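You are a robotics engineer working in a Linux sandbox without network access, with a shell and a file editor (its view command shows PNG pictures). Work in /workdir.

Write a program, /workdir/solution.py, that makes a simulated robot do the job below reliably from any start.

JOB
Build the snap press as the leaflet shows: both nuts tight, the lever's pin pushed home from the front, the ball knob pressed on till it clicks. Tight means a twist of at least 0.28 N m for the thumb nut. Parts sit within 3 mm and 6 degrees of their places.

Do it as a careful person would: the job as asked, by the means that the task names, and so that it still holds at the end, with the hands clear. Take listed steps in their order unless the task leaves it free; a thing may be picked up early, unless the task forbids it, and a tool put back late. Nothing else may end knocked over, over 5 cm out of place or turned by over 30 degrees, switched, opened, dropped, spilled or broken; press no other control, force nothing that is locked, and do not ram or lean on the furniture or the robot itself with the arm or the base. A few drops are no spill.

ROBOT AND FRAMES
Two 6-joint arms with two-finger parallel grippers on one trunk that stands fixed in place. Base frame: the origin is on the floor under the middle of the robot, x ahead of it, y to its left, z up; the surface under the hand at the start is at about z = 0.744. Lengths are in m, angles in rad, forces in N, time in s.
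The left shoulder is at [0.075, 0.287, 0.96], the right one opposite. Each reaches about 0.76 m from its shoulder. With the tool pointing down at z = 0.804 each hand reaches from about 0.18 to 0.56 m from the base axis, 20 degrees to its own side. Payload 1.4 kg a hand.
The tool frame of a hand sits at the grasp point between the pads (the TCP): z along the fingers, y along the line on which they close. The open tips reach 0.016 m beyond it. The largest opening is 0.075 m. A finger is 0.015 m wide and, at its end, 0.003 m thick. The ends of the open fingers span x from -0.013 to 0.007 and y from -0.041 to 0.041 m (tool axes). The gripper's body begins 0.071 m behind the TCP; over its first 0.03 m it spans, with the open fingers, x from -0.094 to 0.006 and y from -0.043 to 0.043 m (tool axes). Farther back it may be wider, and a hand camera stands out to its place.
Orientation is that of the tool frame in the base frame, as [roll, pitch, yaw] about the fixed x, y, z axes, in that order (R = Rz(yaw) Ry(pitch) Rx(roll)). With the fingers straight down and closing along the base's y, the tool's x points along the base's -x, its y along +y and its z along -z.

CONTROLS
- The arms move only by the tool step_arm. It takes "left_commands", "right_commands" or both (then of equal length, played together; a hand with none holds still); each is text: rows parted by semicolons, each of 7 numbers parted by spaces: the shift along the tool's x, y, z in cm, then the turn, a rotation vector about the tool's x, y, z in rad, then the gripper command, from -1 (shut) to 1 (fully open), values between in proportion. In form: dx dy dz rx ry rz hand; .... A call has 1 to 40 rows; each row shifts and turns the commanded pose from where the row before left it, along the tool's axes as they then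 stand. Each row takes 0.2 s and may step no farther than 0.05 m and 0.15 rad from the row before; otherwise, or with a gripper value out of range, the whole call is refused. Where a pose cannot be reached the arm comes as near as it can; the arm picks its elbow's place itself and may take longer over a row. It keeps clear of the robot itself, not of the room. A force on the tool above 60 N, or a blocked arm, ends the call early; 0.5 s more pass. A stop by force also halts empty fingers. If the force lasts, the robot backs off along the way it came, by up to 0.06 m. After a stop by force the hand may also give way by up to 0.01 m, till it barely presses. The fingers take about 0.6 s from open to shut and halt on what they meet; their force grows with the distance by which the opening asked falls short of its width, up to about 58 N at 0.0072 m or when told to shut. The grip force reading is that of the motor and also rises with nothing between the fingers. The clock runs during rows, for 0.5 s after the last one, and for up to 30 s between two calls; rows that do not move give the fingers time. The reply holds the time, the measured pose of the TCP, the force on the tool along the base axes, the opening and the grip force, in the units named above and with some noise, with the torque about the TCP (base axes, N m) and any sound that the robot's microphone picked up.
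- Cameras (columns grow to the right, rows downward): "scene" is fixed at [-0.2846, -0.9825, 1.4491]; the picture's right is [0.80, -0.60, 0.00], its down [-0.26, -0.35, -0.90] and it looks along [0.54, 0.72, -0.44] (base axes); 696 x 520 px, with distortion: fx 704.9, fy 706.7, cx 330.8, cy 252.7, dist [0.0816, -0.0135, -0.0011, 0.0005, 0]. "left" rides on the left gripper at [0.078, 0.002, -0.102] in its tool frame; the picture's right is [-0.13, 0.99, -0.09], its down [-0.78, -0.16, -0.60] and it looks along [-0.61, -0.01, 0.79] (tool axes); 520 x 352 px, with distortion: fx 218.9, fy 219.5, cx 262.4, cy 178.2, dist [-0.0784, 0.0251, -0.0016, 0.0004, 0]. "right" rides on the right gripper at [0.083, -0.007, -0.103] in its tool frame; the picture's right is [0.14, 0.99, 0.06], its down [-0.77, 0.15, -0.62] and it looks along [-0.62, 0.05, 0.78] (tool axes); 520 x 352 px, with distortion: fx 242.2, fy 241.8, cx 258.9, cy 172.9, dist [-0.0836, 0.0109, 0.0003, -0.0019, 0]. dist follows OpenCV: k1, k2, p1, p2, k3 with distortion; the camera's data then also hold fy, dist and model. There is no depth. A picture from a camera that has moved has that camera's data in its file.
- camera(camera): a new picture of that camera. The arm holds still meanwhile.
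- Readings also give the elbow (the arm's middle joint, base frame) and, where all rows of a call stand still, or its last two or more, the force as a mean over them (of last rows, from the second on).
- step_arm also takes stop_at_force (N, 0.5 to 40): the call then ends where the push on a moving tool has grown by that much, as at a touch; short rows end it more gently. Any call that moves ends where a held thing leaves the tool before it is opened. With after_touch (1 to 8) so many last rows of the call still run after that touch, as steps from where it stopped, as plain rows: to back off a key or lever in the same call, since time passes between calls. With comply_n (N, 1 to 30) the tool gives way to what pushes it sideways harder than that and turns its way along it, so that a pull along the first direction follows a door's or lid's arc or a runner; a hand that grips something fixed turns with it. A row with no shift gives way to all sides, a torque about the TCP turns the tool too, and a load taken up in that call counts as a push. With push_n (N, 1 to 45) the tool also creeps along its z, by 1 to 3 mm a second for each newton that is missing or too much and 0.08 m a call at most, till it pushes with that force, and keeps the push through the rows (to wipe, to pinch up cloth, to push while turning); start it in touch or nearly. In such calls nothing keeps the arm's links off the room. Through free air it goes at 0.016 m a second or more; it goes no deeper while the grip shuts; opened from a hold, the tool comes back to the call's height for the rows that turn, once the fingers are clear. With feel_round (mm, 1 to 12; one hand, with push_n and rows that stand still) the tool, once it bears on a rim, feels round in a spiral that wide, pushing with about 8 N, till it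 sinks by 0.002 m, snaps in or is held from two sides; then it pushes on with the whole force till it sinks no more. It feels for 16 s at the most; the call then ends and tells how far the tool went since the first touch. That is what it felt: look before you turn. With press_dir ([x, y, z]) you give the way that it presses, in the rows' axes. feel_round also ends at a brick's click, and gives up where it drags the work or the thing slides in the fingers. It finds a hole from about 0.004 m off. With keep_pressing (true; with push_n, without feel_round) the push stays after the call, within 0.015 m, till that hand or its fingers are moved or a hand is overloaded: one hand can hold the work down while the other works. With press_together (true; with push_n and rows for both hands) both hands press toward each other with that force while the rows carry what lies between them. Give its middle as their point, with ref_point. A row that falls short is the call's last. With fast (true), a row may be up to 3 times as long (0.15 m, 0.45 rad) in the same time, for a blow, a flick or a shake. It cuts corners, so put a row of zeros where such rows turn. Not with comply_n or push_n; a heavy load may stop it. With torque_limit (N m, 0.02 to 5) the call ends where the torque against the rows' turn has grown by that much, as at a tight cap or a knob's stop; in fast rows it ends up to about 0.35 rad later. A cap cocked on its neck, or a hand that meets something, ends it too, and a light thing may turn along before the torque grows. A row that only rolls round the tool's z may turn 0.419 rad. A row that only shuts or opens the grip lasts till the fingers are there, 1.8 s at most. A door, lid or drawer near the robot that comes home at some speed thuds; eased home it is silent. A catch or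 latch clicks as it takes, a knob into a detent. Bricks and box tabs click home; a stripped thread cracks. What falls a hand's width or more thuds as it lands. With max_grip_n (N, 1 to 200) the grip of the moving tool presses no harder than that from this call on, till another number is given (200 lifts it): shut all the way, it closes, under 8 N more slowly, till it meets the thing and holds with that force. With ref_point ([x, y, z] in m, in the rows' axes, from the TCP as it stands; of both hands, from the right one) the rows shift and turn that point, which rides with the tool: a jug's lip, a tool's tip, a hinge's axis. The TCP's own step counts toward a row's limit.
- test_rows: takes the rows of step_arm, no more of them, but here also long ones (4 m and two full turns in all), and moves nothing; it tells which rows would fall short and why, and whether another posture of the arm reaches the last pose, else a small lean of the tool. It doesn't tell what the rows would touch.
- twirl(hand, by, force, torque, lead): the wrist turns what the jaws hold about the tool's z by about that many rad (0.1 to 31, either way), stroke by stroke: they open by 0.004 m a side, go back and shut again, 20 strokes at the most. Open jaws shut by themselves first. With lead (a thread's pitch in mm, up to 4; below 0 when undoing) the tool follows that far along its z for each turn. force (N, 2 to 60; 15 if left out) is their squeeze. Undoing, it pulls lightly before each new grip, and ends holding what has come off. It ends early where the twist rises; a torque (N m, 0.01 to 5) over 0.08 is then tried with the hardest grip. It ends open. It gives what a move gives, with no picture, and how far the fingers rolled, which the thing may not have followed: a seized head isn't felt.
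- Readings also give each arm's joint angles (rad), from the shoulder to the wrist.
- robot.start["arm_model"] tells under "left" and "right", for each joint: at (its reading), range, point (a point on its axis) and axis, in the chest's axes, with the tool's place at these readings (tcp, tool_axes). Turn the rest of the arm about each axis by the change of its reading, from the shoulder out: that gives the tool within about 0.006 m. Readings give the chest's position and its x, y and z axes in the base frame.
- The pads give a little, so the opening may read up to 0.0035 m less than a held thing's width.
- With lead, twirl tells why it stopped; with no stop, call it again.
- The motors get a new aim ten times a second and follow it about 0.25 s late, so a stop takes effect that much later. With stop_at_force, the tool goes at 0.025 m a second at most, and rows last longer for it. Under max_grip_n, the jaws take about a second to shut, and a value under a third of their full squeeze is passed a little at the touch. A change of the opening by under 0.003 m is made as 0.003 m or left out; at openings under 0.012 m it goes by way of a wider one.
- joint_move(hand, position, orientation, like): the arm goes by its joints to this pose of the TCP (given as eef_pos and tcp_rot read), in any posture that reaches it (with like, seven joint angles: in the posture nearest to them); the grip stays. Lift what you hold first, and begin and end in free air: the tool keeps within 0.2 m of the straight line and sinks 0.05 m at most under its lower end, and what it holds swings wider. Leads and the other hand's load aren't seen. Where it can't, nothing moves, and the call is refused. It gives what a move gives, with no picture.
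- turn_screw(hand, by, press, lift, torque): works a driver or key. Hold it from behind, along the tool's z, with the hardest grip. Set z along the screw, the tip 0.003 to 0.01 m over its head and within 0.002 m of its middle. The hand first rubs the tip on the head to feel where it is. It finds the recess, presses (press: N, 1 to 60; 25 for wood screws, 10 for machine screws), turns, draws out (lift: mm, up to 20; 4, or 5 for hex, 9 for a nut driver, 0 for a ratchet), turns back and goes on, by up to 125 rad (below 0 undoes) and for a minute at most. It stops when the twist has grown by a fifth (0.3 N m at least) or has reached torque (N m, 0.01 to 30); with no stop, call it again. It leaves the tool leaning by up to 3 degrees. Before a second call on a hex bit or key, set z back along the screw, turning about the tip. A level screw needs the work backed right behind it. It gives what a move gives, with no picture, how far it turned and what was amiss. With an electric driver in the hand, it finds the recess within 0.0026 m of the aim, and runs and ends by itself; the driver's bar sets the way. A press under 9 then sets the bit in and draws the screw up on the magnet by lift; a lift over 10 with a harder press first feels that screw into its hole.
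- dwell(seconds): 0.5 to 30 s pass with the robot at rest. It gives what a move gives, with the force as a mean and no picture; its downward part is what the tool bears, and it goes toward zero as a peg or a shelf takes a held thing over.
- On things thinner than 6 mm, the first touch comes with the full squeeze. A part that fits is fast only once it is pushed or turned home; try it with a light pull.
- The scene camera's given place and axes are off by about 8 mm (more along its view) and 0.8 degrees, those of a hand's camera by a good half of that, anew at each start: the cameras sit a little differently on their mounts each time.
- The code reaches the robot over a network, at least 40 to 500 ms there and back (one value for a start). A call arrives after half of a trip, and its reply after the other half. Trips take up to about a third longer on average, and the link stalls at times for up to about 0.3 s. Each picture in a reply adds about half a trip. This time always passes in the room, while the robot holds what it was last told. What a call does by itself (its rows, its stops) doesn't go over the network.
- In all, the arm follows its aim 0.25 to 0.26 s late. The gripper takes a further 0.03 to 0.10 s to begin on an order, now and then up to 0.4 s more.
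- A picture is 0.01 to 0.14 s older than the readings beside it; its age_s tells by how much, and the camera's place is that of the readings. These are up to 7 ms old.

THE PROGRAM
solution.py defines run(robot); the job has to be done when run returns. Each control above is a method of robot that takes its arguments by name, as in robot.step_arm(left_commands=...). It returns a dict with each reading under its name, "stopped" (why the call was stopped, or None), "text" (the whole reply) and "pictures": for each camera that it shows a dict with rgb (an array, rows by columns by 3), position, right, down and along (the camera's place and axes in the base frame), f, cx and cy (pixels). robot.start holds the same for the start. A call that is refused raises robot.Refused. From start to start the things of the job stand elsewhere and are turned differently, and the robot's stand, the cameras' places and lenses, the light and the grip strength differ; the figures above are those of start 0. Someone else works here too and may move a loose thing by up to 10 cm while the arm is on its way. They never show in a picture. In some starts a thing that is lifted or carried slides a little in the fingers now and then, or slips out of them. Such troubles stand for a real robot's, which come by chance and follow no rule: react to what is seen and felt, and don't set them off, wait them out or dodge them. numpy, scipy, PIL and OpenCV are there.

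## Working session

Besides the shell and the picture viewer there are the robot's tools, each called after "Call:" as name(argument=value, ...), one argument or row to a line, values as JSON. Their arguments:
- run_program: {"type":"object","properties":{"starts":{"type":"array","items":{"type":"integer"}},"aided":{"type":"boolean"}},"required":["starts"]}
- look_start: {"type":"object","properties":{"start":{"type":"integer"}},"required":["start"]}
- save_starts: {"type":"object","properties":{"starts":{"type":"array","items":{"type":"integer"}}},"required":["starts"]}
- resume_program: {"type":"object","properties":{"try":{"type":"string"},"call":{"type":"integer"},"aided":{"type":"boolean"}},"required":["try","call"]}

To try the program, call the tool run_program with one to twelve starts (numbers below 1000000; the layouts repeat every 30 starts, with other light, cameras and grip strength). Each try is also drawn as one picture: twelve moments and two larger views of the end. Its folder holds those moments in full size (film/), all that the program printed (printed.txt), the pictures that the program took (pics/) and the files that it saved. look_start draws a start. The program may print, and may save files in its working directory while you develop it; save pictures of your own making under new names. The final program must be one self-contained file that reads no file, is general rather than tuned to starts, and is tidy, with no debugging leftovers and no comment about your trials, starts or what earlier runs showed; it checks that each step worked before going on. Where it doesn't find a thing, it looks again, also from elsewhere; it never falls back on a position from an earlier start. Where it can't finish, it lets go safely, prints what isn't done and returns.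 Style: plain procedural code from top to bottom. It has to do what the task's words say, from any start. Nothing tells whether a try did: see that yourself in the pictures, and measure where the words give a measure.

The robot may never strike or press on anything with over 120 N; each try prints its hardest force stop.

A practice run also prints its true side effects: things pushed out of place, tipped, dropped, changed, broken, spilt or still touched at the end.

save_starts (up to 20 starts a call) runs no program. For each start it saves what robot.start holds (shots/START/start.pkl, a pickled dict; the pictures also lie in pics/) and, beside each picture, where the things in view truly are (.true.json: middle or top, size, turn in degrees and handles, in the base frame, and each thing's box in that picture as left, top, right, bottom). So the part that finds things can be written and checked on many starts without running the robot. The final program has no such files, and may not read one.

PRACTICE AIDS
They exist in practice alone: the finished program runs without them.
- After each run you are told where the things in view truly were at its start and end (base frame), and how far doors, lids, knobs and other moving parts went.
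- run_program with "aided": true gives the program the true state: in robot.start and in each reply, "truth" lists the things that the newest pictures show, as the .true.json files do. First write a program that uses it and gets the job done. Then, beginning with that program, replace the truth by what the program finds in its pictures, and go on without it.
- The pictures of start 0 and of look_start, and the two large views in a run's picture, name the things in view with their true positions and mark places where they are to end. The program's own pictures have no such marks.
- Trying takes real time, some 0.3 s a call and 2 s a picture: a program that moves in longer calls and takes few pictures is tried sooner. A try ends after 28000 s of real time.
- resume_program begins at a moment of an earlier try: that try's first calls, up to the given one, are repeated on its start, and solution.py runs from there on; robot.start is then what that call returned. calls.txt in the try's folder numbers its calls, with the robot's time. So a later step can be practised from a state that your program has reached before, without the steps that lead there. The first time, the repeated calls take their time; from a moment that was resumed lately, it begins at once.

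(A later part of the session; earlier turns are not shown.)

```bash
cd /workdir; cat src/a_geometry.py src/b_shapes.py src/c_belief.py
```

```text
"""Builds the snap press with two arms, guided by the hand cameras.

The parts are modelled by their edges. A Kalman filter fits these edges to every picture and so
keeps track of the parts and of the errors of the arms' readings. Grasps and paths are searched
against the same models. Poses are 4 x 4 matrices; shapes are given in mm, all else is in m.
"""
import itertools
import re

import cv2
import numpy as np
from scipy.spatial import ConvexHull
from scipy.spatial.distance import cdist
from scipy.spatial.transform import Rotation

HANDS = ('left', 'right')
OTHER = {'left': 'right', 'right': 'left'}
DEG = np.pi / 180
MM = 0.001
EX, EY, EZ = np.eye(3)

# ---------------------------------------------------------------- poses


def pose(position=(0, 0, 0), rotvec=(0, 0, 0)):
    position, rotvec = np.broadcast_arrays(np.asarray(position, float), np.asarray(rotvec, float))
    out = np.zeros(position.shape[:-1] + (4, 4))
    out[..., :3, :3] = Rotation.from_rotvec(np.array(rotvec).reshape(-1, 3)).as_matrix().reshape(out[..., :3, :3].shape)
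    out[..., :3, 3] = position
    out[..., 3, 3] = 1
    return out


def shift(x=0.0, y=0.0, z=0.0):
    return pose(np.stack(np.broadcast_arrays(x, y, z), -1))


def turn(axis, degrees):
    return pose(rotvec=np.asarray(degrees, float)[..., None] * DEG * axis)


def inverse(frame):
    out = frame.copy()
    out[..., :3, :3] = np.swapaxes(frame[..., :3, :3], -1, -2)
    out[..., :3, 3:] = -out[..., :3, :3] @ frame[..., :3, 3:]
    return out


def apply(frame, points):
    return points @ np.swapaxes(frame[..., :3, :3], -1, -2) + frame[..., None, :3, 3]


def rotvec_of(frame):
    return Rotation.from_matrix(frame[..., :3, :3].reshape(-1, 3, 3)).as_rotvec().reshape(frame.shape[:-2] + (3,))


def nudged(frame, step):
    """Shifts a frame by step[:3] and turns it about its own origin by step[3:], in the outer axes."""
    out = pose(rotvec=step[..., 3:6]) @ frame
    out[..., :3, 3] = frame[..., :3, 3] + step[..., :3]
    return out


def difference(frame, start):
    """The step that nudges start into frame."""
    return np.concatenate([frame[..., :3, 3] - start[..., :3, 3], rotvec_of(frame @ inverse(start))], -1)


def length(vectors):
    return np.sqrt((vectors * vectors).sum(-1))


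def unit(vectors):
    return vectors / (length(vectors)[..., None] + 1e-12)


def grid(*values):
    return [a.ravel() for a in np.meshgrid(*values, indexing='ij')]


def best_apart(merit, marks, count):
    """The best entries whose marks lie at least 1 apart."""
    merit, chosen = merit.copy(), []
    while len(chosen) < count and merit.max() > -1:
        chosen.append(merit.argmax())
        merit[length(marks - marks[chosen[-1]]) < 1] = -1
    return chosen


def pointing(yaw=0.0, pitch=0.0, roll=0.0):
    """A tool that points down, then leans by pitch towards the heading yaw (degrees)."""
    return turn(EZ, yaw) @ turn(EY, 180 - np.asarray(pitch)) @ turn(EZ, roll)


# ---------------------------------------------------------------- the arms

FOOT = {'left': np.array([0.06, 0.3, 0.96]), 'right': np.array([0.06, -0.3, 0.96])}
LINKS = np.array([[0, 0, 0], [0.02, 0, 0], [0, 0, 0.264], [0.245, 0, 0.06], [0.0739, 0, 0], [0, 0, 0]])
AXES = np.array([EZ, EY, EY, EY, EZ, EX])
FLANGE = shift(0.1664, 0, -0.044) @ turn(EY, 90)
LOWEST = np.array([-2.5, -1.535, -1.535, -1.535, -1.535, -2.059])
HIGHEST = np.array([2.5, 2.059, 1.483, 1.535, 1.535, 2.059])
STRETCHED = -np.arctan2(0.245, 0.06)
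STIFFNESS = np.array([80, 80, 80, 10, 10, 10])
FRICTION = np.array([0.0055, 0.011, 0.008, 0.004, 0.004, 0.006])
OPEN = 0.075


def joint_frames(hand, joints):
    """The frames of the six joints and of the tool."""
    steps = pose(LINKS, joints[..., None] * AXES)
    frames = [pose(FOOT[hand]) @ steps[..., 0, :, :]]
    for k in range(1, 6):
        frames.append(frames[-1] @ steps[..., k, :, :])
    return frames + [frames[-1] @ FLANGE]


def tool_at(hand, joints):
    return joint_frames(hand, joints)[6]


def joints_for(hand, tool):
    """The joint angles that reach a tool pose; out of reach, the elbow comes out stretched."""
    wrist = tool @ inverse(FLANGE)
    place = wrist[..., :3, 3] - FOOT[hand]
    q1 = np.arctan2(place[..., 1], place[..., 0])
    rest = turn(EZ, -q1 / DEG) @ wrist
    pitch = np.arctan2(-rest[..., 2, 0], rest[..., 0, 0])
    q5 = np.arcsin(np.clip(rest[..., 1, 0], -1, 1))
    q6 = np.arctan2(-rest[..., 1, 2], rest[..., 1, 1])
    out = length(place[..., :2]) - LINKS[1, 0] - LINKS[4, 0] * np.cos(pitch)
    up = place[..., 2] + LINKS[4, 0] * np.sin(pitch)
    upper, fore = length(LINKS[2:4])
    bend = np.arccos(np.clip((out ** 2 + up ** 2 - upper ** 2 - fore ** 2) / (2 * upper * fore), -1, 1))
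    q2 = np.arctan2(out, up) - np.arctan2(fore * np.sin(bend), upper + fore * np.cos(bend))
    q3 = bend + STRETCHED
    return np.stack([q1, q2, q3, pitch - q2 - q3, q5, q6], -1)


def room_to_move(joints):
    """The angle left before a joint meets its stop or the elbow is all but stretched."""
    stops = np.minimum(joints - LOWEST, HIGHEST - joints).min(-1)
    return np.minimum(stops, (joints[..., 2] - STRETCHED - 0.3) / 2)


def jacobian(hand, joints):
    frames = np.array(joint_frames(hand, joints))
    axes = np.einsum('kij,kj->ki', frames[:6, :3, :3], AXES)
    return np.hstack([np.cross(axes, frames[6, :3, 3] - frames[:6, :3, 3]), axes]).T


def weight_torques(hand, joints):
    frames = np.array(joint_frames(hand, joints))
    at = frames[:, :3, 3]
    masses = ((1, 1.2, (at[1] + at[2]) / 2), (2, 0.85, (at[2] + at[3]) / 2), (3, 0.45, at[4]), (5, 1.0, (at[5] + at[6]) / 2))
    moments = np.zeros((6, 3))
    for link, mass, centre in masses:
        moments[:link + 1] += np.cross(centre - at[:link + 1], -9.81 * mass * EZ)
    return np.einsum('kij,kj,ki->k', frames[:6, :3, :3], AXES, moments)


# ---------------------------------------------------------------- shapes
# A piece is (solids, edges). A solid is (planes, centre, projector, radius): the inside of its
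# planes and of a ball or cylinder. An edge row holds a point, the tangent, the normals of the two
# faces, and the radius by which the outline of something round stands off from that point.


def edge_rows(points, tangents, first=(0, 0, 0), second=(0, 0, 0), radius=0.0):
    columns = np.broadcast_arrays(points, tangents, first, second)
    return np.hstack([*columns, np.full((len(columns[0]), 1), radius)])


def line(a, b, first=(0, 0, 0), second=(0, 0, 0), radius=0.0):
    a, b = np.array([a, b], float)
    count = int(np.clip(length(b - a) / 1.5, 1, 40))
    return edge_rows(a + np.outer((np.arange(count) + 0.5) / count, b - a), unit(b - a), first, second, radius)


def spokes(radius, axis):
    angles = np.linspace(0, 360, int(12 + 2.5 * radius), endpoint=False)
    return apply(turn(axis, angles), np.roll(axis, 1)[None])[:, 0]


def prism(corners):
    corners = np.array(list(corners), float)
    planes = np.unique(ConvexHull(corners).equations.round(6) + 0.0, axis=0)
    touches = np.abs(corners @ planes[:, :3].T + planes[:, 3]) < 0.01
    edges = []
    for i, j in itertools.combinations(range(len(planes)), 2):
        ends = corners[touches[:, i] & touches[:, j]]
        if len(ends) == 2:
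            edges.append(line(*ends, planes[i, :3], planes[j, :3]))
    centre = corners.mean(0)
    return [(planes, centre, np.eye(3), length(corners - centre).max())], edges


def box(xs, ys, zs):
    return prism(itertools.product(xs, ys, zs))


def rod(radius, span, at=(0, 0, 0), axis=EZ):
    ends, out = at + np.outer(span, axis), spokes(radius, axis)
    planes = np.array([[*-axis, ends[0] @ axis], [*axis, -ends[1] @ axis]])
    edges = [edge_rows(end + radius * out, np.cross(axis, out), cap[:3], out) for end, cap in zip(ends, planes)]
    edges += [line(*ends, radius=side * radius) for side in (-1, 1)]
    return [(planes, ends.mean(0), np.eye(3) - np.outer(axis, axis), radius)], edges


def bore(radius, span, at=(0, 0, 0), axis=EZ):
    out = spokes(radius, axis)
    return [], [edge_rows(at + level * axis + radius * out, np.cross(axis, out), side * axis, side * axis)
                for level, side in zip(span, (-1, 1))]


def window(half, span):
    corners = half * np.array([(1, 1), (-1, 1), (-1, -1), (1, -1)])
    return [], [line((*corners[k - 1], level), (*corners[k], level), side * EZ, side * EZ)
                for k in range(4) for level, side in zip(span, (-1, 1))]


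def ball(radius, height):
    tangents = Rotation.random(48, 0).apply(EX)
    return [(np.array([[0, 0, -1, 0]]), height * EZ, np.eye(3), radius)], [edge_rows(height * EZ, tangents, radius=radius)]


def distance_to(solids, points):
    """A lower bound of the distance; negative inside."""
    return np.min([np.maximum((points @ planes[:, :3].T + planes[:, 3]).max(-1), length((points - centre) @ projector) - radius)
                   for planes, centre, projector, radius in solids], 0)


def shape(colour, *pieces, painted=1):
    """The first solids have the colour. Short edges, which tell the most, tend to come first."""
    solids = [solid for piece in pieces for solid in piece[0]]
    lines = [rows for piece in pieces for rows in piece[1]]
    edges = np.vstack(lines)[np.argsort(np.hstack([RANDOM.exponential(len(rows) ** 0.7, len(rows)) for rows in lines]))]
    filled = sum(distance_to(solids, edges[:, :3] + a * edges[:, 6:9] + b * edges[:, 9:12]) < -0.05
                 for a, b in ((0.3, 0.3), (0.3, -0.3), (-0.3, 0.3)))
    edges = edges[(filled % 2 == 0) | (edges[:, 12] != 0)]
    girth = np.abs(edges[:, 12:]) * np.sqrt(np.maximum(1 - edges[:, 3:6] ** 2, 0))
    low, high = (edges[:, :3] - girth).min(0), (edges[:, :3] + girth).max(0)
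    inside = low + (high - low) * (np.outer(np.arange(2000), [0.8192, 0.6710, 0.5497]) % 1)
    inside = inside[distance_to(solids[:painted], inside) < -1]
    rim = np.c_[edges[:, :3], np.abs(edges[:, 12])]
    rim = rim[best_apart(length(rim - rim.mean(0)) + rim[:, 3], rim / (4 + length(high - low) / 15), 60)]
    return dict(colour=colour, solids=solids, edges=edges, low=low, high=high, rim=rim, inside=inside[:25], middle=inside.mean(0))


RANDOM = np.random.default_rng(0)
POSTS = [(0, 70, 0), (0, -70, 0)]
PIVOT = (0, -24, 47)
LEAFLET = shape('paper', prism((x + dx, y, z) for x, z in ((0, 9), (148, 269)) for dx in (0, 3) for y in (-214, 214)),
                (box((3, 196), (-214, 214), (0, 6))[0], []))
SHAPES = {
    'base': shape('green', box((-47.5, 51), (-99.7, 99.7), (0, 17)), box((-12, 12), (-122, 122), (0, 7)),
                  box((-14, 14), (-14, 14), (17, 31)), bore(6.1, (17, 31)),
                  *[rod(7, (17, 102), at) for at in POSTS], *[rod(3.7, (102, 127), at) for at in POSTS],
                  rod(2.6, (17, 35), (39, 28, 0)), rod(2.6, (17, 35), (39, -28, 0))),
    'die table': shape('white', *[(box(xs, ys, (0, 14))[0], []) for side in (-1, 1) for xs, ys in (
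                           ((-26, 26), (14.5 * side, 42 * side)), ((14.5 * side, 26 * side), (-42, 42)))],
                       ([], box((-26, 26), (-42, 42), (0, 14))[1]), window(14.5, (0, 14)), painted=4),
    'lower die': shape('dark', rod(11, (0, 11)), rod(5.75, (-13, 0)), bore(8, (5, 11.3)), bore(4.6, (5, 11.3))),
    'fence': shape('yellow', box((-8, 8), (-42, 42), (0, 27)), bore(3.3, (0, 27), (0, 28, 0)), bore(3.3, (0, 27), (0, -28, 0))),
    'spring': shape('red', rod(10.2, (0, 50)), bore(7.7, (0, 50))),
    'guide bar': shape('white', box((-15, 15), (-88, 88), (0, 12)), bore(6.4, (0, 12)), *[bore(7.5, (0, 12), at) for at in POSTS]),
    'ram': shape('steel', rod(6, (8, 62)), rod(10, (0, 8)), rod(6, (-26, 0))),
    'head': shape('green', box((-15, 15), (-88, 88), (0, 14)), box((5.5, 12), (-37, -13), (14, 58)),
                  box((-12, -5.5), (-37, -13), (14, 58)), box((-5.5, 5.5), (-37, -13), (14, 37)),
                  bore(6.4, (0, 14)), bore(4.1, (-12, 12), PIVOT, EX), *[bore(4.4, (0, 14), at) for at in POSTS]),
    'nut': shape('dark', rod(13.4, (0, 13)), bore(5.9, (0, 13)), bore(4.3, (0, 13))),
    'lever': shape('dark', box((-5, 5), (-9, 110), (-9, 9)), bore(4.2, (-5, 5), axis=EX),
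                   rod(5, (110, 133), axis=EY), rod(8, (133, 138), axis=EY), rod(5, (138, 158), axis=EY), painted=3),
    'pin': shape('yellow', rod(8.75, (0, 13.4)), rod(3.8, (-27, 0))),
    'knob': shape('red', ball(16.6, 13.8), bore(9.2, (0,)), bore(5.4, (0,))),
    'rack': shape('wood', box((-28, 28), (-84, 84), (0, 36))),
    'peg board': shape('wood', box((-26, 26), (-108, 108), (0, 13.5))),
    'parts board': shape('wood', box((-114, 114), (-73, 73), (0, 6)), box((-114, 114), (43, 52.5), (6, 17.5)),
                         box((-114, 114), (-52.5, -43), (6, 17.5))),
    'other board': shape('wood', box((-57, 57), (-57, 57), (0, 13.5)), (box((-46, 46), (-46, 46), (13.5, 42))[0], [])),
    'leaflet': LEAFLET,
}
FINGER_RIM = np.array([(6.5, 0, 16), (6.5, 2.7, 16), (6.5, 5.3, 2), (6.5, 6.9, -8), (6.5, 10.4, -18), (6.5, 15.5, -30)])
FINGER = prism([(6, 0, 16), (-6, 0, 16), (6, 3, 16), (-6, 3, 16), (-50, 0, -45), (-50, 21, -45),
                (10, 0, -62), (10, 27, -62), (-56, 0, -62), (-56, 27, -62)])[0]
PALM = box((-94, 11), (-52, 52), (-190, -59))[0]


# ---------------------------------------------------------------- what is known
# A thing has a frame (in the room, or in the hand that holds it) and a size. An arm has errors:
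# 6 joint offsets, 4 sags, 6 for its foot, 7 that change as it moves, and 6 for its camera's mount.

ARM_DOUBT = np.r_[[0.02] * 3, [0.05] * 3, 0.001, 0.001, 0.005, 0.005, [0.006] * 3, [0.015] * 3,
                  0.002, [0.0005] * 3, [0.0025] * 3, [0.0045] * 3, [0.006] * 3]
PLAY = slice(16, 23)
REACH_DOUBT = np.r_[0, [0.01] * 3, [0.015] * 3]
BACKLASH = 0.003
arms = {}
things = {}
state = {}


def begin(robot):
    things.clear()
    state.update(robot=robot, spread=np.diag(np.r_[ARM_DOUBT, ARM_DOUBT, np.zeros(7 * 22)] ** 2))
    for k, hand in enumerate(HANDS):
        arms[hand] = dict(errors=np.zeros(len(ARM_DOUBT)), slots=np.arange(len(ARM_DOUBT)) + k * len(ARM_DOUBT),
                          opening=OPEN, bias=np.zeros(6), load=np.zeros(6))
        arms[hand]['errors'][6:10] = 0.0012, 0.0012, 0.008, 0.008
    take_readings(robot.start)
    for hand, arm in arms.items():
        arm.update(aim=arm['read'], mount=inverse(arm['read']) @ camera_reading(robot.start['pictures'][hand]))


def camera_reading(picture):
    axes = Rotation.from_matrix(np.c_[picture['right'], picture['down'], picture['along']])
    return pose(picture['position'], axes.as_rotvec())


def strain_of(hand, joints):
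    """The joint torques with which a pressing arm bears on what it touches."""
    arm = arms[hand]
    if not arm['load'].any():
        return np.zeros(6)
    lead = joints_for(hand, arm['aim']) - arm['bias'] - joints
    return STIFFNESS * (lead - np.clip(lead, -FRICTION / 2, FRICTION / 2))


def take_readings(reply):
    state['readings'] = reply
    for hand, arm in arms.items():
        read = pose(reply[hand + '_eef_pos'], Rotation.from_euler('xyz', reply[hand + '_tcp_rot']).as_rotvec())
        joints = joints_for(hand, read)
        weight = weight_torques(hand, joints) - reply.setdefault(hand + '_strain', strain_of(hand, joints))
        hanging = arm.get('joints', joints) + np.sign(weight) * (np.abs(weight) > 0.1) * 10
        joints = reply.setdefault(hand + '_links', np.clip(hanging, joints - BACKLASH, joints + BACKLASH))
        moved = np.abs(joints - arm.get('joints', joints))
        arm.update(read=read, joints=joints, width=reply[hand + '_width'], squeeze=reply[hand + '_grip_force'],
                   force=np.array(reply.get(hand + '_mean force', reply[hand + '_ft_force'])),
                   torque=np.array(reply[hand + '_ft_torque']))
        sag = weight[:, None] * np.eye(4)[[0, 0, 1, 2, 3, 3]]
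        arm['to_joints'] = np.hstack([np.eye(6), sag, np.zeros((6, 6)), np.eye(6, 1), np.zeros((6, 12))])
        arm['to_tool'] = np.hstack([np.zeros((6, 10)), lever_arm(read[:3, 3] - FOOT[hand]), np.eye(6, 13, 1)])
        kept = np.exp(-np.maximum(np.r_[moved[0], [moved.sum() / 40] * 6] - 0.0002, 0) / 0.02)
        slots, spread = arm['slots'][PLAY], state['spread']
        arm['errors'][PLAY] *= kept
        spread[slots] *= kept[:, None]
        spread[:, slots] *= kept
        spread[slots, slots] += (1 - kept ** 2) * (ARM_DOUBT[PLAY] ** 2 + (REACH_DOUBT * max(STRETCHED + 0.9 - joints[2], 0)) ** 2)
    correct(np.zeros(len(state['spread'])))


def lever_arm(offset):
    """Carries a small step of a rigid body over to a point that lies at this offset."""
    out = np.eye(6)
    out[:3, 3:] = np.cross(offset, np.eye(3))
    return out


def in_axes_of(frame):
    out = np.eye(7)
    out[:6, :6] = np.kron(np.eye(2), frame[:3, :3].T)
    return out


def correct(change):
    for hand, arm in arms.items():
        errors = arm['errors'] = arm['errors'] + change[arm['slots']]
        arm['tool'] = nudged(tool_at(hand, arm['joints'] + arm['to_joints'] @ errors), arm['to_tool'] @ errors)
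    for thing in things.values():
        step = change[thing['slots']]
        thing['frame'] = nudged(thing['frame'], step)
        thing['size'] *= 1 + step[6]


def fuse(slopes, surprise, noise):
    """The Kalman update by a measurement that differs by surprise from what was expected."""
    cross = slopes @ state['spread']
    gain = np.linalg.solve(cross @ slopes.T + np.diag(np.square(noise) + np.zeros(len(slopes))), cross).T
    spread = state['spread'] - gain @ cross
    state['spread'] = (spread + spread.T) / 2
    correct(gain @ surprise)


def camera_frame(hand):
    arm = arms[hand]
    return arm['tool'] @ nudged(arm['mount'], arm['errors'][-6:])


def frame_of(name):
    thing = things[name]
    return arms[thing['hand']]['tool'] @ thing['frame'] if thing['hand'] else thing['frame']


def tool_slopes(hand, point):
    """How a point that rides with the tool shifts and turns with each unknown."""
    arm = arms[hand]
    out = np.zeros((7, len(state['spread'])))
    out[:6, arm['slots']] = lever_arm(point - arm['tool'][:3, 3]) @ (jacobian(hand, arm['joints']) @ arm['to_joints'] + arm['to_tool'])
    return out


def camera_slopes(hand, point):
    out = tool_slopes(hand, point)
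    out[:6, arms[hand]['slots'][-6:]] = lever_arm(point - camera_frame(hand)[:3, 3]) @ in_axes_of(arms[hand]['tool']).T[:6, :6]
    return out


def slopes_of(name, point=None):
    thing, origin = things[name], frame_of(name)[:3, 3]
    out = np.eye(7, len(state['spread']), thing['slots'][0])
    if thing['hand']:
        out = in_axes_of(arms[thing['hand']]['tool']).T @ out + tool_slopes(thing['hand'], origin)
    if point is not None:
        out[:6] = lever_arm(point - origin) @ out[:6]
    return out


def believe(name, frame, size, slopes, doubt, hand=None):
    """Sets a thing anew: it follows the other unknowns by slopes, and is doubted beyond that."""
    slots = 2 * len(ARM_DOUBT) + 7 * len(things) + np.arange(7)
    thing = things.setdefault(name, dict(slots=slots, shape=SHAPES[kind_of(name)], built=name == 'base', fast=False))
    if hand:
        frame, slopes = inverse(arms[hand]['tool']) @ frame, in_axes_of(arms[hand]['tool']) @ slopes
    thing.update(frame=frame, size=size, hand=hand, lost=False)
    spread, slots = state['spread'], thing['slots']
    cross = slopes @ spread
    spread[slots], spread[:, slots] = cross, cross.T
    spread[np.ix_(slots, slots)] = cross @ slopes.T
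    loosen(name, doubt)


def loosen(name, doubt):
    slots = things[name]['slots']
    state['spread'][slots, slots] += np.square(doubt) + 1e-12


def doubt_of(across, up, tilt, yaw, size=0.0):
    """From mm and degrees."""
    return np.array([across * MM, across * MM, up * MM, tilt * DEG, tilt * DEG, yaw * DEG, size])


def believe_on(name, support, place, doubt):
    """Sets a thing at a place (mm) in the frame of its support."""
    frame = placed(support, place)
    believe(name, frame, things[support]['size'], slopes_of(support, frame[:3, 3]), doubt)


def scaled(place, size):
    out = place.copy()
    out[..., :3, 3] *= size * MM
    return out


def placed(support, place):
    return frame_of(support) @ scaled(place, things[support]['size'])


def kind_of(name):
    return name.rstrip(' 12')


def present():
    return [name for name, thing in things.items() if not thing['lost']]


def table_height():
    return things['base']['frame'][2, 3]
```

```bash
cd /workdir; cat src/d_vision.py src/e_search.py src/f_motion.py
```

```text
# ---------------------------------------------------------------- pictures

CANVAS = np.array([580, 390])
MIRROR = np.diag([1.0, -1, 1, 1])


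def develop(hand, picture):
    """Undoes the distortion and works out the edges and colours of a picture."""
    lens = np.array([[picture['f'], 0, picture['cx']], [0, picture['fy'], picture['cy']], [0, 0, 1]])
    ideal = np.array([[picture['f'], 0, CANVAS[0] / 2], [0, picture['f'], CANVAS[1] / 2], [0, 0, 1]])
    maps = cv2.initUndistortRectifyMap(lens, np.array(picture['dist']), None, ideal, tuple(CANVAS), cv2.CV_32FC1)
    rgb = cv2.remap(np.float32(picture['rgb']), *maps, cv2.INTER_CUBIC, borderMode=cv2.BORDER_REPLICATE)
    valid = cv2.remap(np.ones(picture['rgb'].shape[:2], np.uint8), *maps, cv2.INTER_NEAREST)
    shot = dict(hand=hand, f=picture['f'], rgb=rgb, camera=camera_frame(hand), readings=state['readings'], seen={})
    shot['valid'] = cv2.erode(valid, np.ones((9, 9)), borderValue=0)
    shot['clear'] = cv2.erode(np.uint8(depth_map(shot, gripper_solids(hand)) > 0.5), np.ones((9, 9))) * shot['valid']
    rgb = np.maximum(rgb, 0) * (120 / np.median(rgb[shot['clear'] > 0][::7] + 1, axis=0))
    grey = rgb @ np.float32([0.3, 0.59, 0.11])
    red, green, blue = np.moveaxis(np.log(cv2.GaussianBlur(rgb, (0, 0), 1) + 8), 2, 0)
    plain = ramp(np.abs(red - green) + np.abs(green - blue), 0.5, 0.25)
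    light = green - np.log(cv2.medianBlur(np.uint8(np.minimum(grey * 0.7, 255)), 81) / np.float32(0.7) + 8)
    shot['colours'] = dict(
        green=ramp(green - red, 0.12, 0.3), red=ramp(red - green, 0.5, 0.8) * ramp(green - blue, 1.0, 0.6),
        yellow=ramp(green - blue, 0.4, 0.9), wood=ramp(red - blue, 0.25, 0.5) * ramp(red - green, 0.8, 0.55),
        white=ramp(light, 0.05, 0.35) * plain, paper=ramp(grey, 110, 160) * plain, steel=plain,
        dark=ramp(np.maximum(red, green) - np.log(128), -0.3, -0.8))
    return with_image(shot, cv2.GaussianBlur(np.dstack([grey, 0.7 * (rgb[..., 0] - grey), 0.5 * (rgb[..., 2] - grey)]), (0, 0), 0.5))


def with_image(shot, image):
    smooth = cv2.GaussianBlur(image, (0, 0), 0.7)
    gx, gy = cv2.Sobel(smooth, -1, 1, 0) / 8, cv2.Sobel(smooth, -1, 0, 1) / 8
    xx, xy, yy = (gx * gx).sum(2), (gx * gy).sum(2), (gy * gy).sum(2)
    return dict(shot, image=image, lines=np.dstack([xx - yy, 2 * xy]) * (shot['valid'] / (xx + yy + 16))[..., None])


def coils_filled(shot, frame):
    """The picture with the gaps shut between the coils of a spring that has this frame in the camera's axes."""
    ends = apply(frame, np.outer((0.022, 0.028), EZ))
    half = np.clip(np.diff(ends[:, :2] / ends[:, 2:], axis=0)[0] * shot['f'] / 2, -10, 10).round().astype(int)
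    stroke = cv2.line(np.zeros((21, 21), np.uint8), (10 - half).tolist(), (10 + half).tolist(), 1)
    return with_image(shot, cv2.morphologyEx(shot['image'] * np.float32([0.6, -1.5, 1]), cv2.MORPH_OPEN, stroke))


def ramp(values, none, full):
    return np.float32(np.clip((values - none) / (full - none), 0, 1))


def sample(image, pixels, method=cv2.INTER_LINEAR):
    return cv2.remap(image, np.float32(np.clip(pixels, -50, 1000)), None, method)


def gripper_solids(hand):
    tool, half = arms[hand]['tool'], shift(y=arms[hand]['width'] / 2)
    return [(PALM, tool, 1), (FINGER, tool @ half, 1), (FINGER, tool @ MIRROR @ half, 1)]


def depth_behind(eye, points, bodies, grown=-0.15):
    """How far points lie behind the first of the bodies (solids, frame, size), these being grown by some mm."""
    free = np.ones(len(points))
    for solids, frame, size in bodies:
        local = apply(inverse(frame), np.vstack([eye, points])) / (size * MM)
        start, rays = local[0], local[1:] - local[0]
        for planes, centre, projector, radius in solids:
            origin, course = (start - centre) @ projector, rays @ projector
            a, b = (course * course).sum(1), course @ origin
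            root = np.sqrt(np.maximum(b * b - a * (origin @ origin - (radius + grown) ** 2), 0))
            if root.any():
                rates = planes[:, :3] @ rays.T + 1e-9
                crossing = (grown - planes[:, :3] @ start - planes[:, 3])[:, None] / rates
                enter = np.maximum(np.where(rates < 0, crossing, 0).max(0), (-b - root) / a)
                leave = np.minimum(np.where(rates > 0, crossing, 1).min(0), (-b + root) / a)
                free = np.where(enter < np.minimum(leave, free), enter, free)
    return (1 - free) * length(points - eye)


def depth_map(shot, bodies):
    columns, rows = np.meshgrid(np.arange(2, CANVAS[0], 5), np.arange(2, CANVAS[1], 5))
    rays = np.c_[(np.c_[columns.ravel(), rows.ravel()] - CANVAS / 2) / shot['f'], np.ones(rows.size)]
    depth = 1 - depth_behind(shot['camera'][:3, 3], apply(shot['camera'], rays), bodies, 1) / length(rays)
    return np.float32(depth).reshape(rows.shape).repeat(5, 0).repeat(5, 1)


def outline(edges, frame, size, f):
    """Projects edges by frames in the camera's axes: points, pixels, normals, and which face the camera."""
    rotation, size = np.swapaxes(frame[..., :3, :3], -1, -2), np.float32(size * MM)[..., None]
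    points, tangents = apply(frame, edges[:, :3] * size[..., None]), edges[:, 3:6] @ rotation
    towards = -(points @ frame[..., :3, :3])
    facing = ((towards * edges[:, 6:9]).sum(-1) >= 0) | ((towards * edges[:, 9:12]).sum(-1) >= 0)
    if edges[:, 12].any():
        sideways, radius = np.cross(tangents, points), edges[:, 12] * size
        points = points + sideways * (radius / np.sqrt(np.maximum((sideways * sideways).sum(-1) - radius ** 2, 1e-5)))[..., None]
    flat = points[..., :2] / np.maximum(points[..., 2:], 0.02)
    normals = unit(tangents[..., :2] - flat * tangents[..., 2:])[..., ::-1] * np.float32([1, -1])
    return points, flat * f + np.float32(CANVAS / 2), normals, facing & (points[..., 2] > 0.03)


def doubled(normals):
    return np.stack([normals[..., 0] ** 2 - normals[..., 1] ** 2, 2 * normals[..., 0] * normals[..., 1]], -1)


def visible_edges(shot, edges, frame, size, bodies):
    camera = shot['camera']
    points, pixels, normals, shown = outline(edges, inverse(camera) @ frame, size, shot['f'])
    shown &= sample(shot['valid'], pixels[None], cv2.INTER_NEAREST)[0] > 0
    if shown.any():
        sight = camera[:3, 3], apply(camera, points[shown])
        shown[shown] = np.maximum(depth_behind(*sight, bodies), depth_behind(*sight, shot['grippers'], 1.2)) < 1.2 * MM
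    cells = np.c_[pixels // 3, doubled(normals) > 0.5][shown] @ [4000, 4, 2, 1]
    return edges[shown][np.sort(np.unique(cells, return_index=True)[1])][:260]


def all_bodies(without=()):
    return [(things[name]['shape']['solids'], frame_of(name), things[name]['size']) for name in present() if name not in without]


def nearest_edges(shot, pixels, normals, reach):
    """How far along its normal each pixel is from an edge in the picture, and how clear that edge is."""
    steps = np.arange(-reach - 1, reach + 1.01, 0.5)
    across = pixels[:, None] + steps[:, None] * normals[:, None]
    along = (normals[:, ::-1] * [1, -1])[:, None]
    profile = sum(sample(shot['image'], across + k * along, cv2.INTER_CUBIC) for k in (-1, 0, 1)) / 3
    slope = length(profile[:, 2:] - profile[:, :-2])
    before, here, after, steps = slope[:, :-2], slope[:, 1:-1], slope[:, 2:], steps[2:-2]
    clarity = ((here > before) & (here >= after) & (here > 2.5)) * here / (here + 5)
    best = np.arange(len(pixels)), (clarity * np.exp(-(steps / reach) ** 2)).argmax(1)
    return (steps + 0.25 * np.clip((before - after) / np.minimum(before - 2 * here + after, -1e-6), -1, 1))[best], clarity[best]


def fit_edges(shot, edges, frame, size, spread):
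    """The step of a frame (camera's axes) and size that lays the edges on the picture's; its weight; the share that fits."""
    def project(step):
        moved = nudged(frame, step)
        points, pixels, normals, _ = outline(edges, moved, size * (1 + step[6]), shot['f'])
        offsets = (points - moved[:3, 3])[:, None]
        motion = np.hstack([np.eye(3) + 0 * offsets, np.cross(np.eye(3), offsets), offsets]) / points[:, None, 2:]
        return pixels, normals, shot['f'] * motion[..., :2] - (pixels - CANVAS / 2)[:, None] * motion[..., 2:]

    root = np.linalg.cholesky(spread + 1e-11 * np.eye(7))
    best = np.zeros(7)
    pixels, normals, flow = project(best)
    scatter = np.sqrt(np.einsum('nik,ij,njk->', flow, spread, flow) / len(flow) / 2)
    if scatter > 1.2:
        tries = 1.2 * RANDOM.normal(size=(int(min(200 * scatter, 2000)), 7))
        for blur in np.geomspace(min(scatter / 2 + 0.5, 5), 1, 5):
            lines = sample(cv2.GaussianBlur(shot['lines'], (0, 0), blur), pixels[:120] + np.tensordot(tries @ root.T, flow[:120], (1, 1)))
            merit = (lines * doubled(normals[:120])).sum(2).mean(1) - 0.001 * (tries * tries).sum(1)
            tries = np.tile(tries[np.argsort(-merit)[:10]], (30, 1))
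            tries[10:] += RANDOM.normal(size=(290, 7)) * 0.6 * blur / scatter
        best = tries[0]
    for reach in (3, 2, 1.5):
        pixels, normals, flow = project(root @ best)
        offsets, clarity = nearest_edges(shot, pixels, normals, reach)
        slopes = (flow * normals[:, None]).sum(2)
        rows = slopes @ root
        wanted = offsets + rows @ best
        for tolerance in (reach, reach / 2, 0.6):
            agree = clarity / (1 + ((wanted - rows @ best) / tolerance) ** 2) ** 2
            weights = agree / (0.3 ** 2 * (1 + len(agree) / 30))
            best = np.linalg.solve((rows.T * weights) @ rows + np.eye(7), (rows.T * weights) @ wanted)
    share = np.mean(clarity * (np.abs(wanted - rows @ best) < 0.7))
    return root @ best, (slopes.T * weights) @ slopes, (slopes.T * weights) @ wanted, share


def fuse_fit(slopes, weight, pull, flaws=np.zeros(7)):
    """Flaws are what the fit may be off by however sharp the edges are."""
    damping = np.linalg.inv(np.eye(7) + weight * flaws ** 2)
    values, vectors = np.linalg.eigh(damping @ weight)
    values = np.sqrt(np.maximum(values, 1e-3))
    fuse((vectors * values).T @ slopes, damping @ pull @ vectors / values, 1.0)


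def fit_fingers(shot):
    """Corrects the camera's mount by the outline of the empty fingers."""
    hand = shot['hand']
    tool, camera = arms[hand]['tool'], camera_frame(hand)
    rims = [(FINGER_RIM + EY * arms[hand]['width'] / MM / 2) * [1, side, 1] for side in (-1, 1)]
    edges = np.vstack([line(a, b) for rim in rims for a, b in [*zip(rim, rim[1:]), rim[:2], rim[:2]]])
    slopes = in_axes_of(camera) @ (tool_slopes(hand, tool[:3, 3]) - camera_slopes(hand, tool[:3, 3]))
    _, weight, pull, share = fit_edges(shot, edges, inverse(camera) @ tool, 1, slopes @ state['spread'] @ slopes.T)
    if share > 0.6:
        fuse_fit(slopes, weight, pull)
    return share


def fit_thing(shot, name, least=0.4):
    """Fits a thing to a picture. Gives the share of its edges that fit, or None if too few are in view."""
    thing, frame, hand = things[name], frame_of(name), shot['hand']
    camera = shot['camera'] = camera_frame(hand)
    edges = visible_edges(shot, thing['shape']['edges'], frame, thing['size'], all_bodies())
    if len(edges) < max(16, 0.07 * len(thing['shape']['edges'])):
        return None
    slopes = in_axes_of(camera) @ (slopes_of(name) - camera_slopes(hand, frame[:3, 3]))
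    pixels = outline(edges, inverse(camera) @ frame, thing['size'], shot['f'])[1]
    distance, flaw = length(frame[:3, 3] - camera[:3, 3]), 0.001 + 0.25 / length(pixels.std(0))
    flaws = np.r_[distance * np.array([0.0006, 0.0006, flaw]), flaw, flaw, flaw, 2 * flaw]
    spread = slopes @ state['spread'] @ slopes.T + np.diag(flaws ** 2)
    slots = arms[hand]['slots'][PLAY][1:] if name == 'base' else thing['slots'][:6]
    jolt = slopes[:, slots] * (doubt_of(1.5, 1.5, 1, 1) if thing['hand'] or name == 'base' else doubt_of(1.5, 0.2, 0.2, 1))[:6]
    view = coils_filled(shot, inverse(camera) @ frame) if kind_of(name) == 'spring' else shot
    near, wide = [fit_edges(view, edges, inverse(camera) @ frame, thing['size'], spread + more) for more in (0, jolt @ jolt.T)]
    jolted = wide[3] > max(near[3], least) + 0.07
    step, weight, pull, share = wide if jolted else near
    if jolted:
        state['spread'][slots, slots] += np.linalg.solve(slopes[:6, slots], step[:6]) ** 2 + doubt_of(0.3, 0.3, 0.2, 0.2)[:6] ** 2
    if share > least:
        fuse_fit(slopes, weight, pull, flaws)
        shot['camera'] = camera_frame(hand)
    shot['seen'][name] = share
    shot.setdefault('jolted', {})[name] = jolted
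    return share


# ---------------------------------------------------------------- finding things

# How each kind may rest on the table (mm), and by how much its height, tilt and size may differ from that.
LYING = turn(EX, 90)
SEARCH_ROUNDS = ((3.5, 0.6, 40), (2.8, 0.7, 25), (2, 0.6, 16), (1.6, 0.45, 10), (1.3, 0.3, 7), (1, 0.2, 4), (0.8, 0.15, 3), (0.7, 0.08, 1))
ALIKE = {'yellow': 'wood'}
RESTS = {
    'base': ([pose()], (0.012, 3, 3, 0)),
    'leaflet': ([pose()], (0, 0, 0, 0.02)),
    'rack': ([pose()], (0.002, 0, 0, 0)),
    'peg board': ([pose()], (0.002, 0, 0, 0)),
    'parts board': ([pose()], (0.002, 0, 0, 0.05)),
    'other board': ([pose()], (0.002, 0, 0, 0.05)),
    'die table': ([shift(z=2)], (0.004, 3, 3, 0)),
    'fence': ([pose(), shift(z=8) @ turn(EY, 90)], (0.002, 2, 2, 0)),
    'guide bar': ([shift(z=18), pose()], (0.003, 2, 1, 0)),
    'head': ([shift(z=9), shift(z=18) @ turn(EY, 90), shift(z=18) @ turn(EY, -90)], (0.008, 7, 4, 0)),
    'lever': ([shift(z=27), shift(z=9), shift(z=23) @ turn(EY, 90), shift(z=6) @ turn(EY, 90)], (0.003, 3, 2, 0)),
    'knob': ([pose()], (0.002, 0, 0, 0)),
    'lower die': ([shift(z=9) @ turn(EX, 68), shift(z=11) @ turn(EX, 180)], (0.003, 8, 0, 0)),
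    'spring': ([pose(), shift(z=10) @ LYING], (0.004, 2, 2, 0)),
    'nut': ([pose(), shift(z=13) @ LYING], (0.004, 2, 2, 0)),
    'ram': ([shift(z=10) @ turn(EX, 94)], (0.003, 5, 0, 0)),
    'pin': ([shift(z=9) @ LYING], (0.003, 6, 0, 0)),
}


def prepare_search(shot, colour):
    """Marks what the known things hide, and which edges and colour they account for."""
    unlike = [name for name, thing in things.items() if thing['shape']['colour'] not in (colour, 'paper', ALIKE.get(colour))]
    shot['new colour'] = shot['colours'][colour] * np.where(depth_map(shot, all_bodies(unlike)) < 0.99, np.float32(0.5), 1)
    shot['depth'] = depth_map(shot, all_bodies() + shot['grippers']) * shot['clear']
    known = np.zeros(CANVAS[::-1], np.uint8)
    for name in present():
        frame, size = inverse(shot['camera']) @ frame_of(name), things[name]['size']
        _, pixels, _, facing = outline(things[name]['shape']['edges'], frame, size, shot['f'])
        known[tuple(np.clip(pixels[facing].round(), 0, CANVAS - 1).astype(int).T[::-1])] = 1
    shot['new lines'] = shot['lines'] * (1 - np.float32(0.7) * cv2.dilate(known, np.ones((5, 5))))[..., None]


def likeness(kind, shots, frames, sizes, blur=None, count=60):
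    """How well a kind, set at each of the frames, agrees with the pictures in colour and (given a blur) in edges."""
    form, frames = SHAPES[kind], np.float32(frames)
    inside, edges = np.float32(form['inside'][:count // 6] * MM), np.float32(form['edges'][:count])
    colour, colour_count, lines, line_count = 0, 0.5 * len(inside), 0, 0.4 * len(edges)
    for shot in shots:
        seen_as = np.float32(inverse(shot['camera'])) @ frames
        points = apply(seen_as, inside)
        pixels = points[..., :2] / np.maximum(points[..., 2:], 0.02) * shot['f'] + np.float32(CANVAS / 2)
        shown = points[..., 2] < sample(shot['depth'], pixels, cv2.INTER_NEAREST) + 0.015
        if not shown.any():
            continue
        colour += (sample(shot['new colour'], pixels) * shown).sum(1)
        colour_count += shown.sum(1)
        if blur:
            points, pixels, normals, shown = outline(edges, seen_as, sizes, shot['f'])
            shown &= points[..., 2] < sample(shot['depth'], pixels, cv2.INTER_NEAREST) + 0.015
            lines += ((sample(cv2.GaussianBlur(shot['new lines'], (0, 0), blur), pixels) * doubled(normals)).sum(2) * shown).sum(1)
            line_count += shown.sum(1)
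    return (0.15 + 0.85 * colour / colour_count) * (lines / line_count if blur else 1) + np.zeros(len(frames))


def search(kind, shots, low, high, level, size, yaws=range(0, 360, 12), height=None, tumbled=False):
    """The frame, size and likeness of the best match of a kind in a rectangle. Tumbled, it may lie aslant on other things."""
    rests, (rise, roll, pitch, growth) = RESTS[kind]
    if height:
        rests, rise, roll, pitch = [shift(z=height)], 0.001, 0, 0
    middle = pose(SHAPES[kind]['middle'] * MM)
    rests = scaled(np.array(rests), size) @ middle
    rests[:, :2, 3] = 0
    spots = shift(*RANDOM.uniform(low, high, (int(np.prod(np.subtract(high, low)) * 25000) + 200, 2)).T, level)
    if tumbled:
        tops = depth_behind(spots[0, :3, 3] + 20 * EZ, spots[:, :3, 3], all_bodies(('leaflet 1', 'leaflet 2')))
        spots, rise, roll, pitch = spots @ shift(z=tops * RANDOM.choice((0.5, 1), len(tops))), 0.008, 15, 15
    merit = likeness(kind, shots, spots @ turn(EZ, RANDOM.choice(yaws, len(spots))) @ rests[0] @ inverse(middle), size)
    spots = spots[best_apart(merit, spots[:, :2, 3] / 0.008, min(3000 // len(yaws), 400))]
    spot, yaw = grid(range(len(spots)), yaws)
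    frames = spots[spot] @ turn(EZ, yaw) @ rests[np.maximum(RANDOM.integers(-1, len(rests), len(spot)), 0)]
    sizes, kept = np.full(len(frames), size), 0
    swing = min(0.008 / (length(SHAPES[kind]['high'] - SHAPES[kind]['low']) * MM / 2), 0.2)
    for blur, spread, count in SEARCH_ROUNDS:
        noise = RANDOM.normal(size=(len(frames), 7)) * [0.008, 0.008, rise, roll * DEG, pitch * DEG, swing, growth] * spread
        noise[:kept] = 0
        frames = nudged(frames, noise[:, :6] * [1, 1, 1, 0, 0, 1]) @ pose(rotvec=noise[:, 3:6] * [1, 1, 0])
        frames[kept::7] = nudged(frames[kept::7], np.r_[np.zeros(5), np.pi * (len(yaws) > 20)])
        frames[kept:] = frames[kept:] @ shift(y=RANDOM.standard_cauchy(len(frames) - kept).clip(-10, 10) * 0.003 * spread)
        sizes = np.clip(sizes + noise[:, 6], size - 3 * growth, size + 3 * growth)
        merit = likeness(kind, shots, frames @ inverse(middle), sizes, blur, int(np.clip(220 / blur, 60, 220)))
        best = best_apart(merit, np.c_[frames[:, :2, 3] / 0.015, frames[:, :3, 1] * 5, frames[:, 2, 0] * 1.5], count)
        frames, sizes, kept = np.tile(frames[best], (800 // count, 1, 1)), np.tile(sizes[best], 800 // count), len(best)
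    if not roll:
        frames[0, 2, 3] = level + rests[0, 2, 3]
    return frames[0] @ inverse(middle), sizes[0], merit.max()


def find(name, shots, low, high, **options):
    """Sets a thing at its best match in a rectangle, given from the middle of the base; gives the likeness."""
    base, kind = things['base'], kind_of(name)
    if name in things:
        things[name]['lost'] = True
    for shot in shots:
        prepare_search(shot, SHAPES[kind]['colour'])
    middle = base['frame'][:2, 3]
    _, roll, _, growth = RESTS[kind][1]
    frame, size, merit = search(kind, shots, middle + low, middle + high, table_height(), 0.98 if growth else base['size'], **options)
    slopes = slopes_of('base', frame[:3, 3])
    slopes[6] *= not growth
    doubt = doubt_of(2, 0.3, 1, 0) if 'height' in options else doubt_of(3, 2 * (roll > 0), 0.4 * roll, 2, growth / 2)
    believe(name, frame, size, slopes, doubt_of(3, 3, 5, 5) if options.get('tumbled') else doubt)
    return merit


def find_base(hand, shots):
    """Finds the base while the arm's errors are still unknown, and takes their first measure from it."""
    found = []
    for shot in shots:
        shot['depth'], shot['new lines'], shot['new colour'] = np.float32(shot['clear']), shot['lines'], shot['colours']['green']
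        found.append(search('base', [shot], (0.3, -0.2), (0.62, 0.32), 0.74, 0.97, yaws=(-9, -3, 3, 9)) + (shot,))
    frame, size, merit, shot = max(found, key=lambda entry: entry[2])
    if merit < 0.07:
        return False
    seen_as = inverse(shot['camera']) @ frame
    if 'base' not in things:
        believe('base', shift(*frame[:2, 3], 0.74), size, np.zeros((7, len(state['spread']))), doubt_of(50, 8, 0, 6, 0.03))
    now = state['readings']
    take_readings(shot['readings'])
    frame = camera_frame(hand) @ scaled(seen_as, things['base']['size'] / size / MM)
    slopes = slopes_of('base') - camera_slopes(hand, frame[:3, 3])
    slopes[:3] -= np.outer(frame[:3, 3] - camera_frame(hand)[:3, 3], slopes[6])
    fuse(slopes[:6], difference(frame, frame_of('base')), doubt_of(3, 3, 1.5, 1.5)[:6])
    found = (fit_thing(shot, 'base') or 0) > 0.4
    take_readings(now)
    return found


# ---------------------------------------------------------------- moving
# A joint rests anywhere within its friction's play around its command. So commands lead the wanted
# angles by a bias and by that play, both of which are learnt from the moves made in free air.

WEIGHTS = {'die table': 0.5, 'fence': 0.8, 'guide bar': 1.6, 'ram': 0.4, 'head': 2.0, 'lever': 1.6}
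STRIDE = np.array([0.08, 0.08, 0.08, 0.13, 0.13, 0.14])


class Trouble(Exception):
    """A step did not work."""


def foot_error(hand, frames):
    errors = arms[hand]['errors']
    step = errors[10:16] + errors[17:23] + np.zeros(frames.shape[:-2] + (6,))
    step[..., :3] += np.cross(errors[13:16], frames[..., :3, 3] - FOOT[hand])
    return step


def joints_wanted(hand, tool):
    """The joint readings at which the tool truly has this pose."""
    return joints_for(hand, nudged(tool, -foot_error(hand, tool))) - arms[hand]['to_joints'] @ arms[hand]['errors']


def check_holds():
    for name, thing in things.items():
        if thing['hand'] and arms[thing['hand']]['width'] < 0.005:
            believe(name, frame_of(name), thing['size'], slopes_of(name), doubt_of(5, 5, 5, 5))
            thing['lost'] = True
            raise Trouble('the %s slipped out' % name)


def command(hand, aims, **options):
    """Sends commanded tool poses as rows."""
    arm, rows = arms[hand], []
    for aim in aims:
        step = difference(aim, arm['aim'])
        count = int(max(length(step[:3]) / 0.048, length(step[3:]) / 0.145)) + 1
        for _ in range(count):
            local = in_axes_of(arm['aim'])[:6, :6] @ step / count
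            rows.append(' '.join('%.6f' % value for value in (*local[:3] * 100, *local[3:], 2 * arm['opening'] / OPEN - 1)))
            arm['aim'] = nudged(arm['aim'], step / count)
    for first in range(0, len(rows), 40):
        reply = state['robot'].step_arm(**{hand + '_commands': ';'.join(rows[first:first + 40])}, **options)
        take_readings(reply)
        if 'knob' in held_by(hand) and re.search('heard:.*(snap|click)', reply['text']):
            things['knob']['fast'] = True
        if reply['stopped'] or 'out of reach' in reply['text']:
            arm['aim'] = arm['read']
        check_holds()
        if arm['aim'] is arm['read']:
            return False
    return True


def payload(hand, joints):
    """The joint torques that bear what a hand holds."""
    torques, tool = np.zeros(6), tool_at(hand, joints)
    for name in held_by(hand):
        middle = apply(tool @ things[name]['frame'], things[name]['shape']['middle'][None] * MM)[0]
        torques += WEIGHTS.get(name, 0) * (lever_arm(middle - tool[:3, 3]) @ jacobian(hand, joints))[2]
    return torques


def follow(hand, path, load=None):
    """Takes the joints through these angles, one set a row, while their extra torques rise to the load."""
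    arm = arms[hand]
    heading = np.clip(np.diff(np.vstack([arm['joints'], path]), axis=0) / 0.001, -1, 1)
    loads = np.linspace(arm['load'], np.zeros(6) if load is None else load, len(path) + 1)[1:]
    aims = tool_at(hand, path + arm['bias'] + heading * FRICTION + (loads + payload(hand, path[-1])) / STIFFNESS)
    done = command(hand, [*aims, aims[-1]])
    if done and load is None and not arm['load'].any():
        arm['bias'] = np.clip(arm['bias'] + 0.2 * np.clip(path[-1] - arm['joints'], -0.01, 0.01), -0.02, 0.02)
    arm['load'] = loads[-1]
    return done


def glide(hand, tool, stride=0.012, load=None):
    """Moves the tool straight to a pose."""
    start = arms[hand]['tool']
    steps = between(np.zeros(6), difference(tool, start), stride * np.array([1, 1, 1, 8, 8, 8]))
    return follow(hand, joints_wanted(hand, nudged(start, steps)), load)


def torques_for(hand, point, force, torque=(0, 0, 0)):
    arm = arms[hand]
    return np.r_[force, torque] @ lever_arm(point - arm['tool'][:3, 3]) @ jacobian(hand, arm['joints'])


def set_jaws(hand, opening):
    arms[hand]['opening'] = min(opening, OPEN)
    command(hand, [arms[hand]['aim']] * 3)
```

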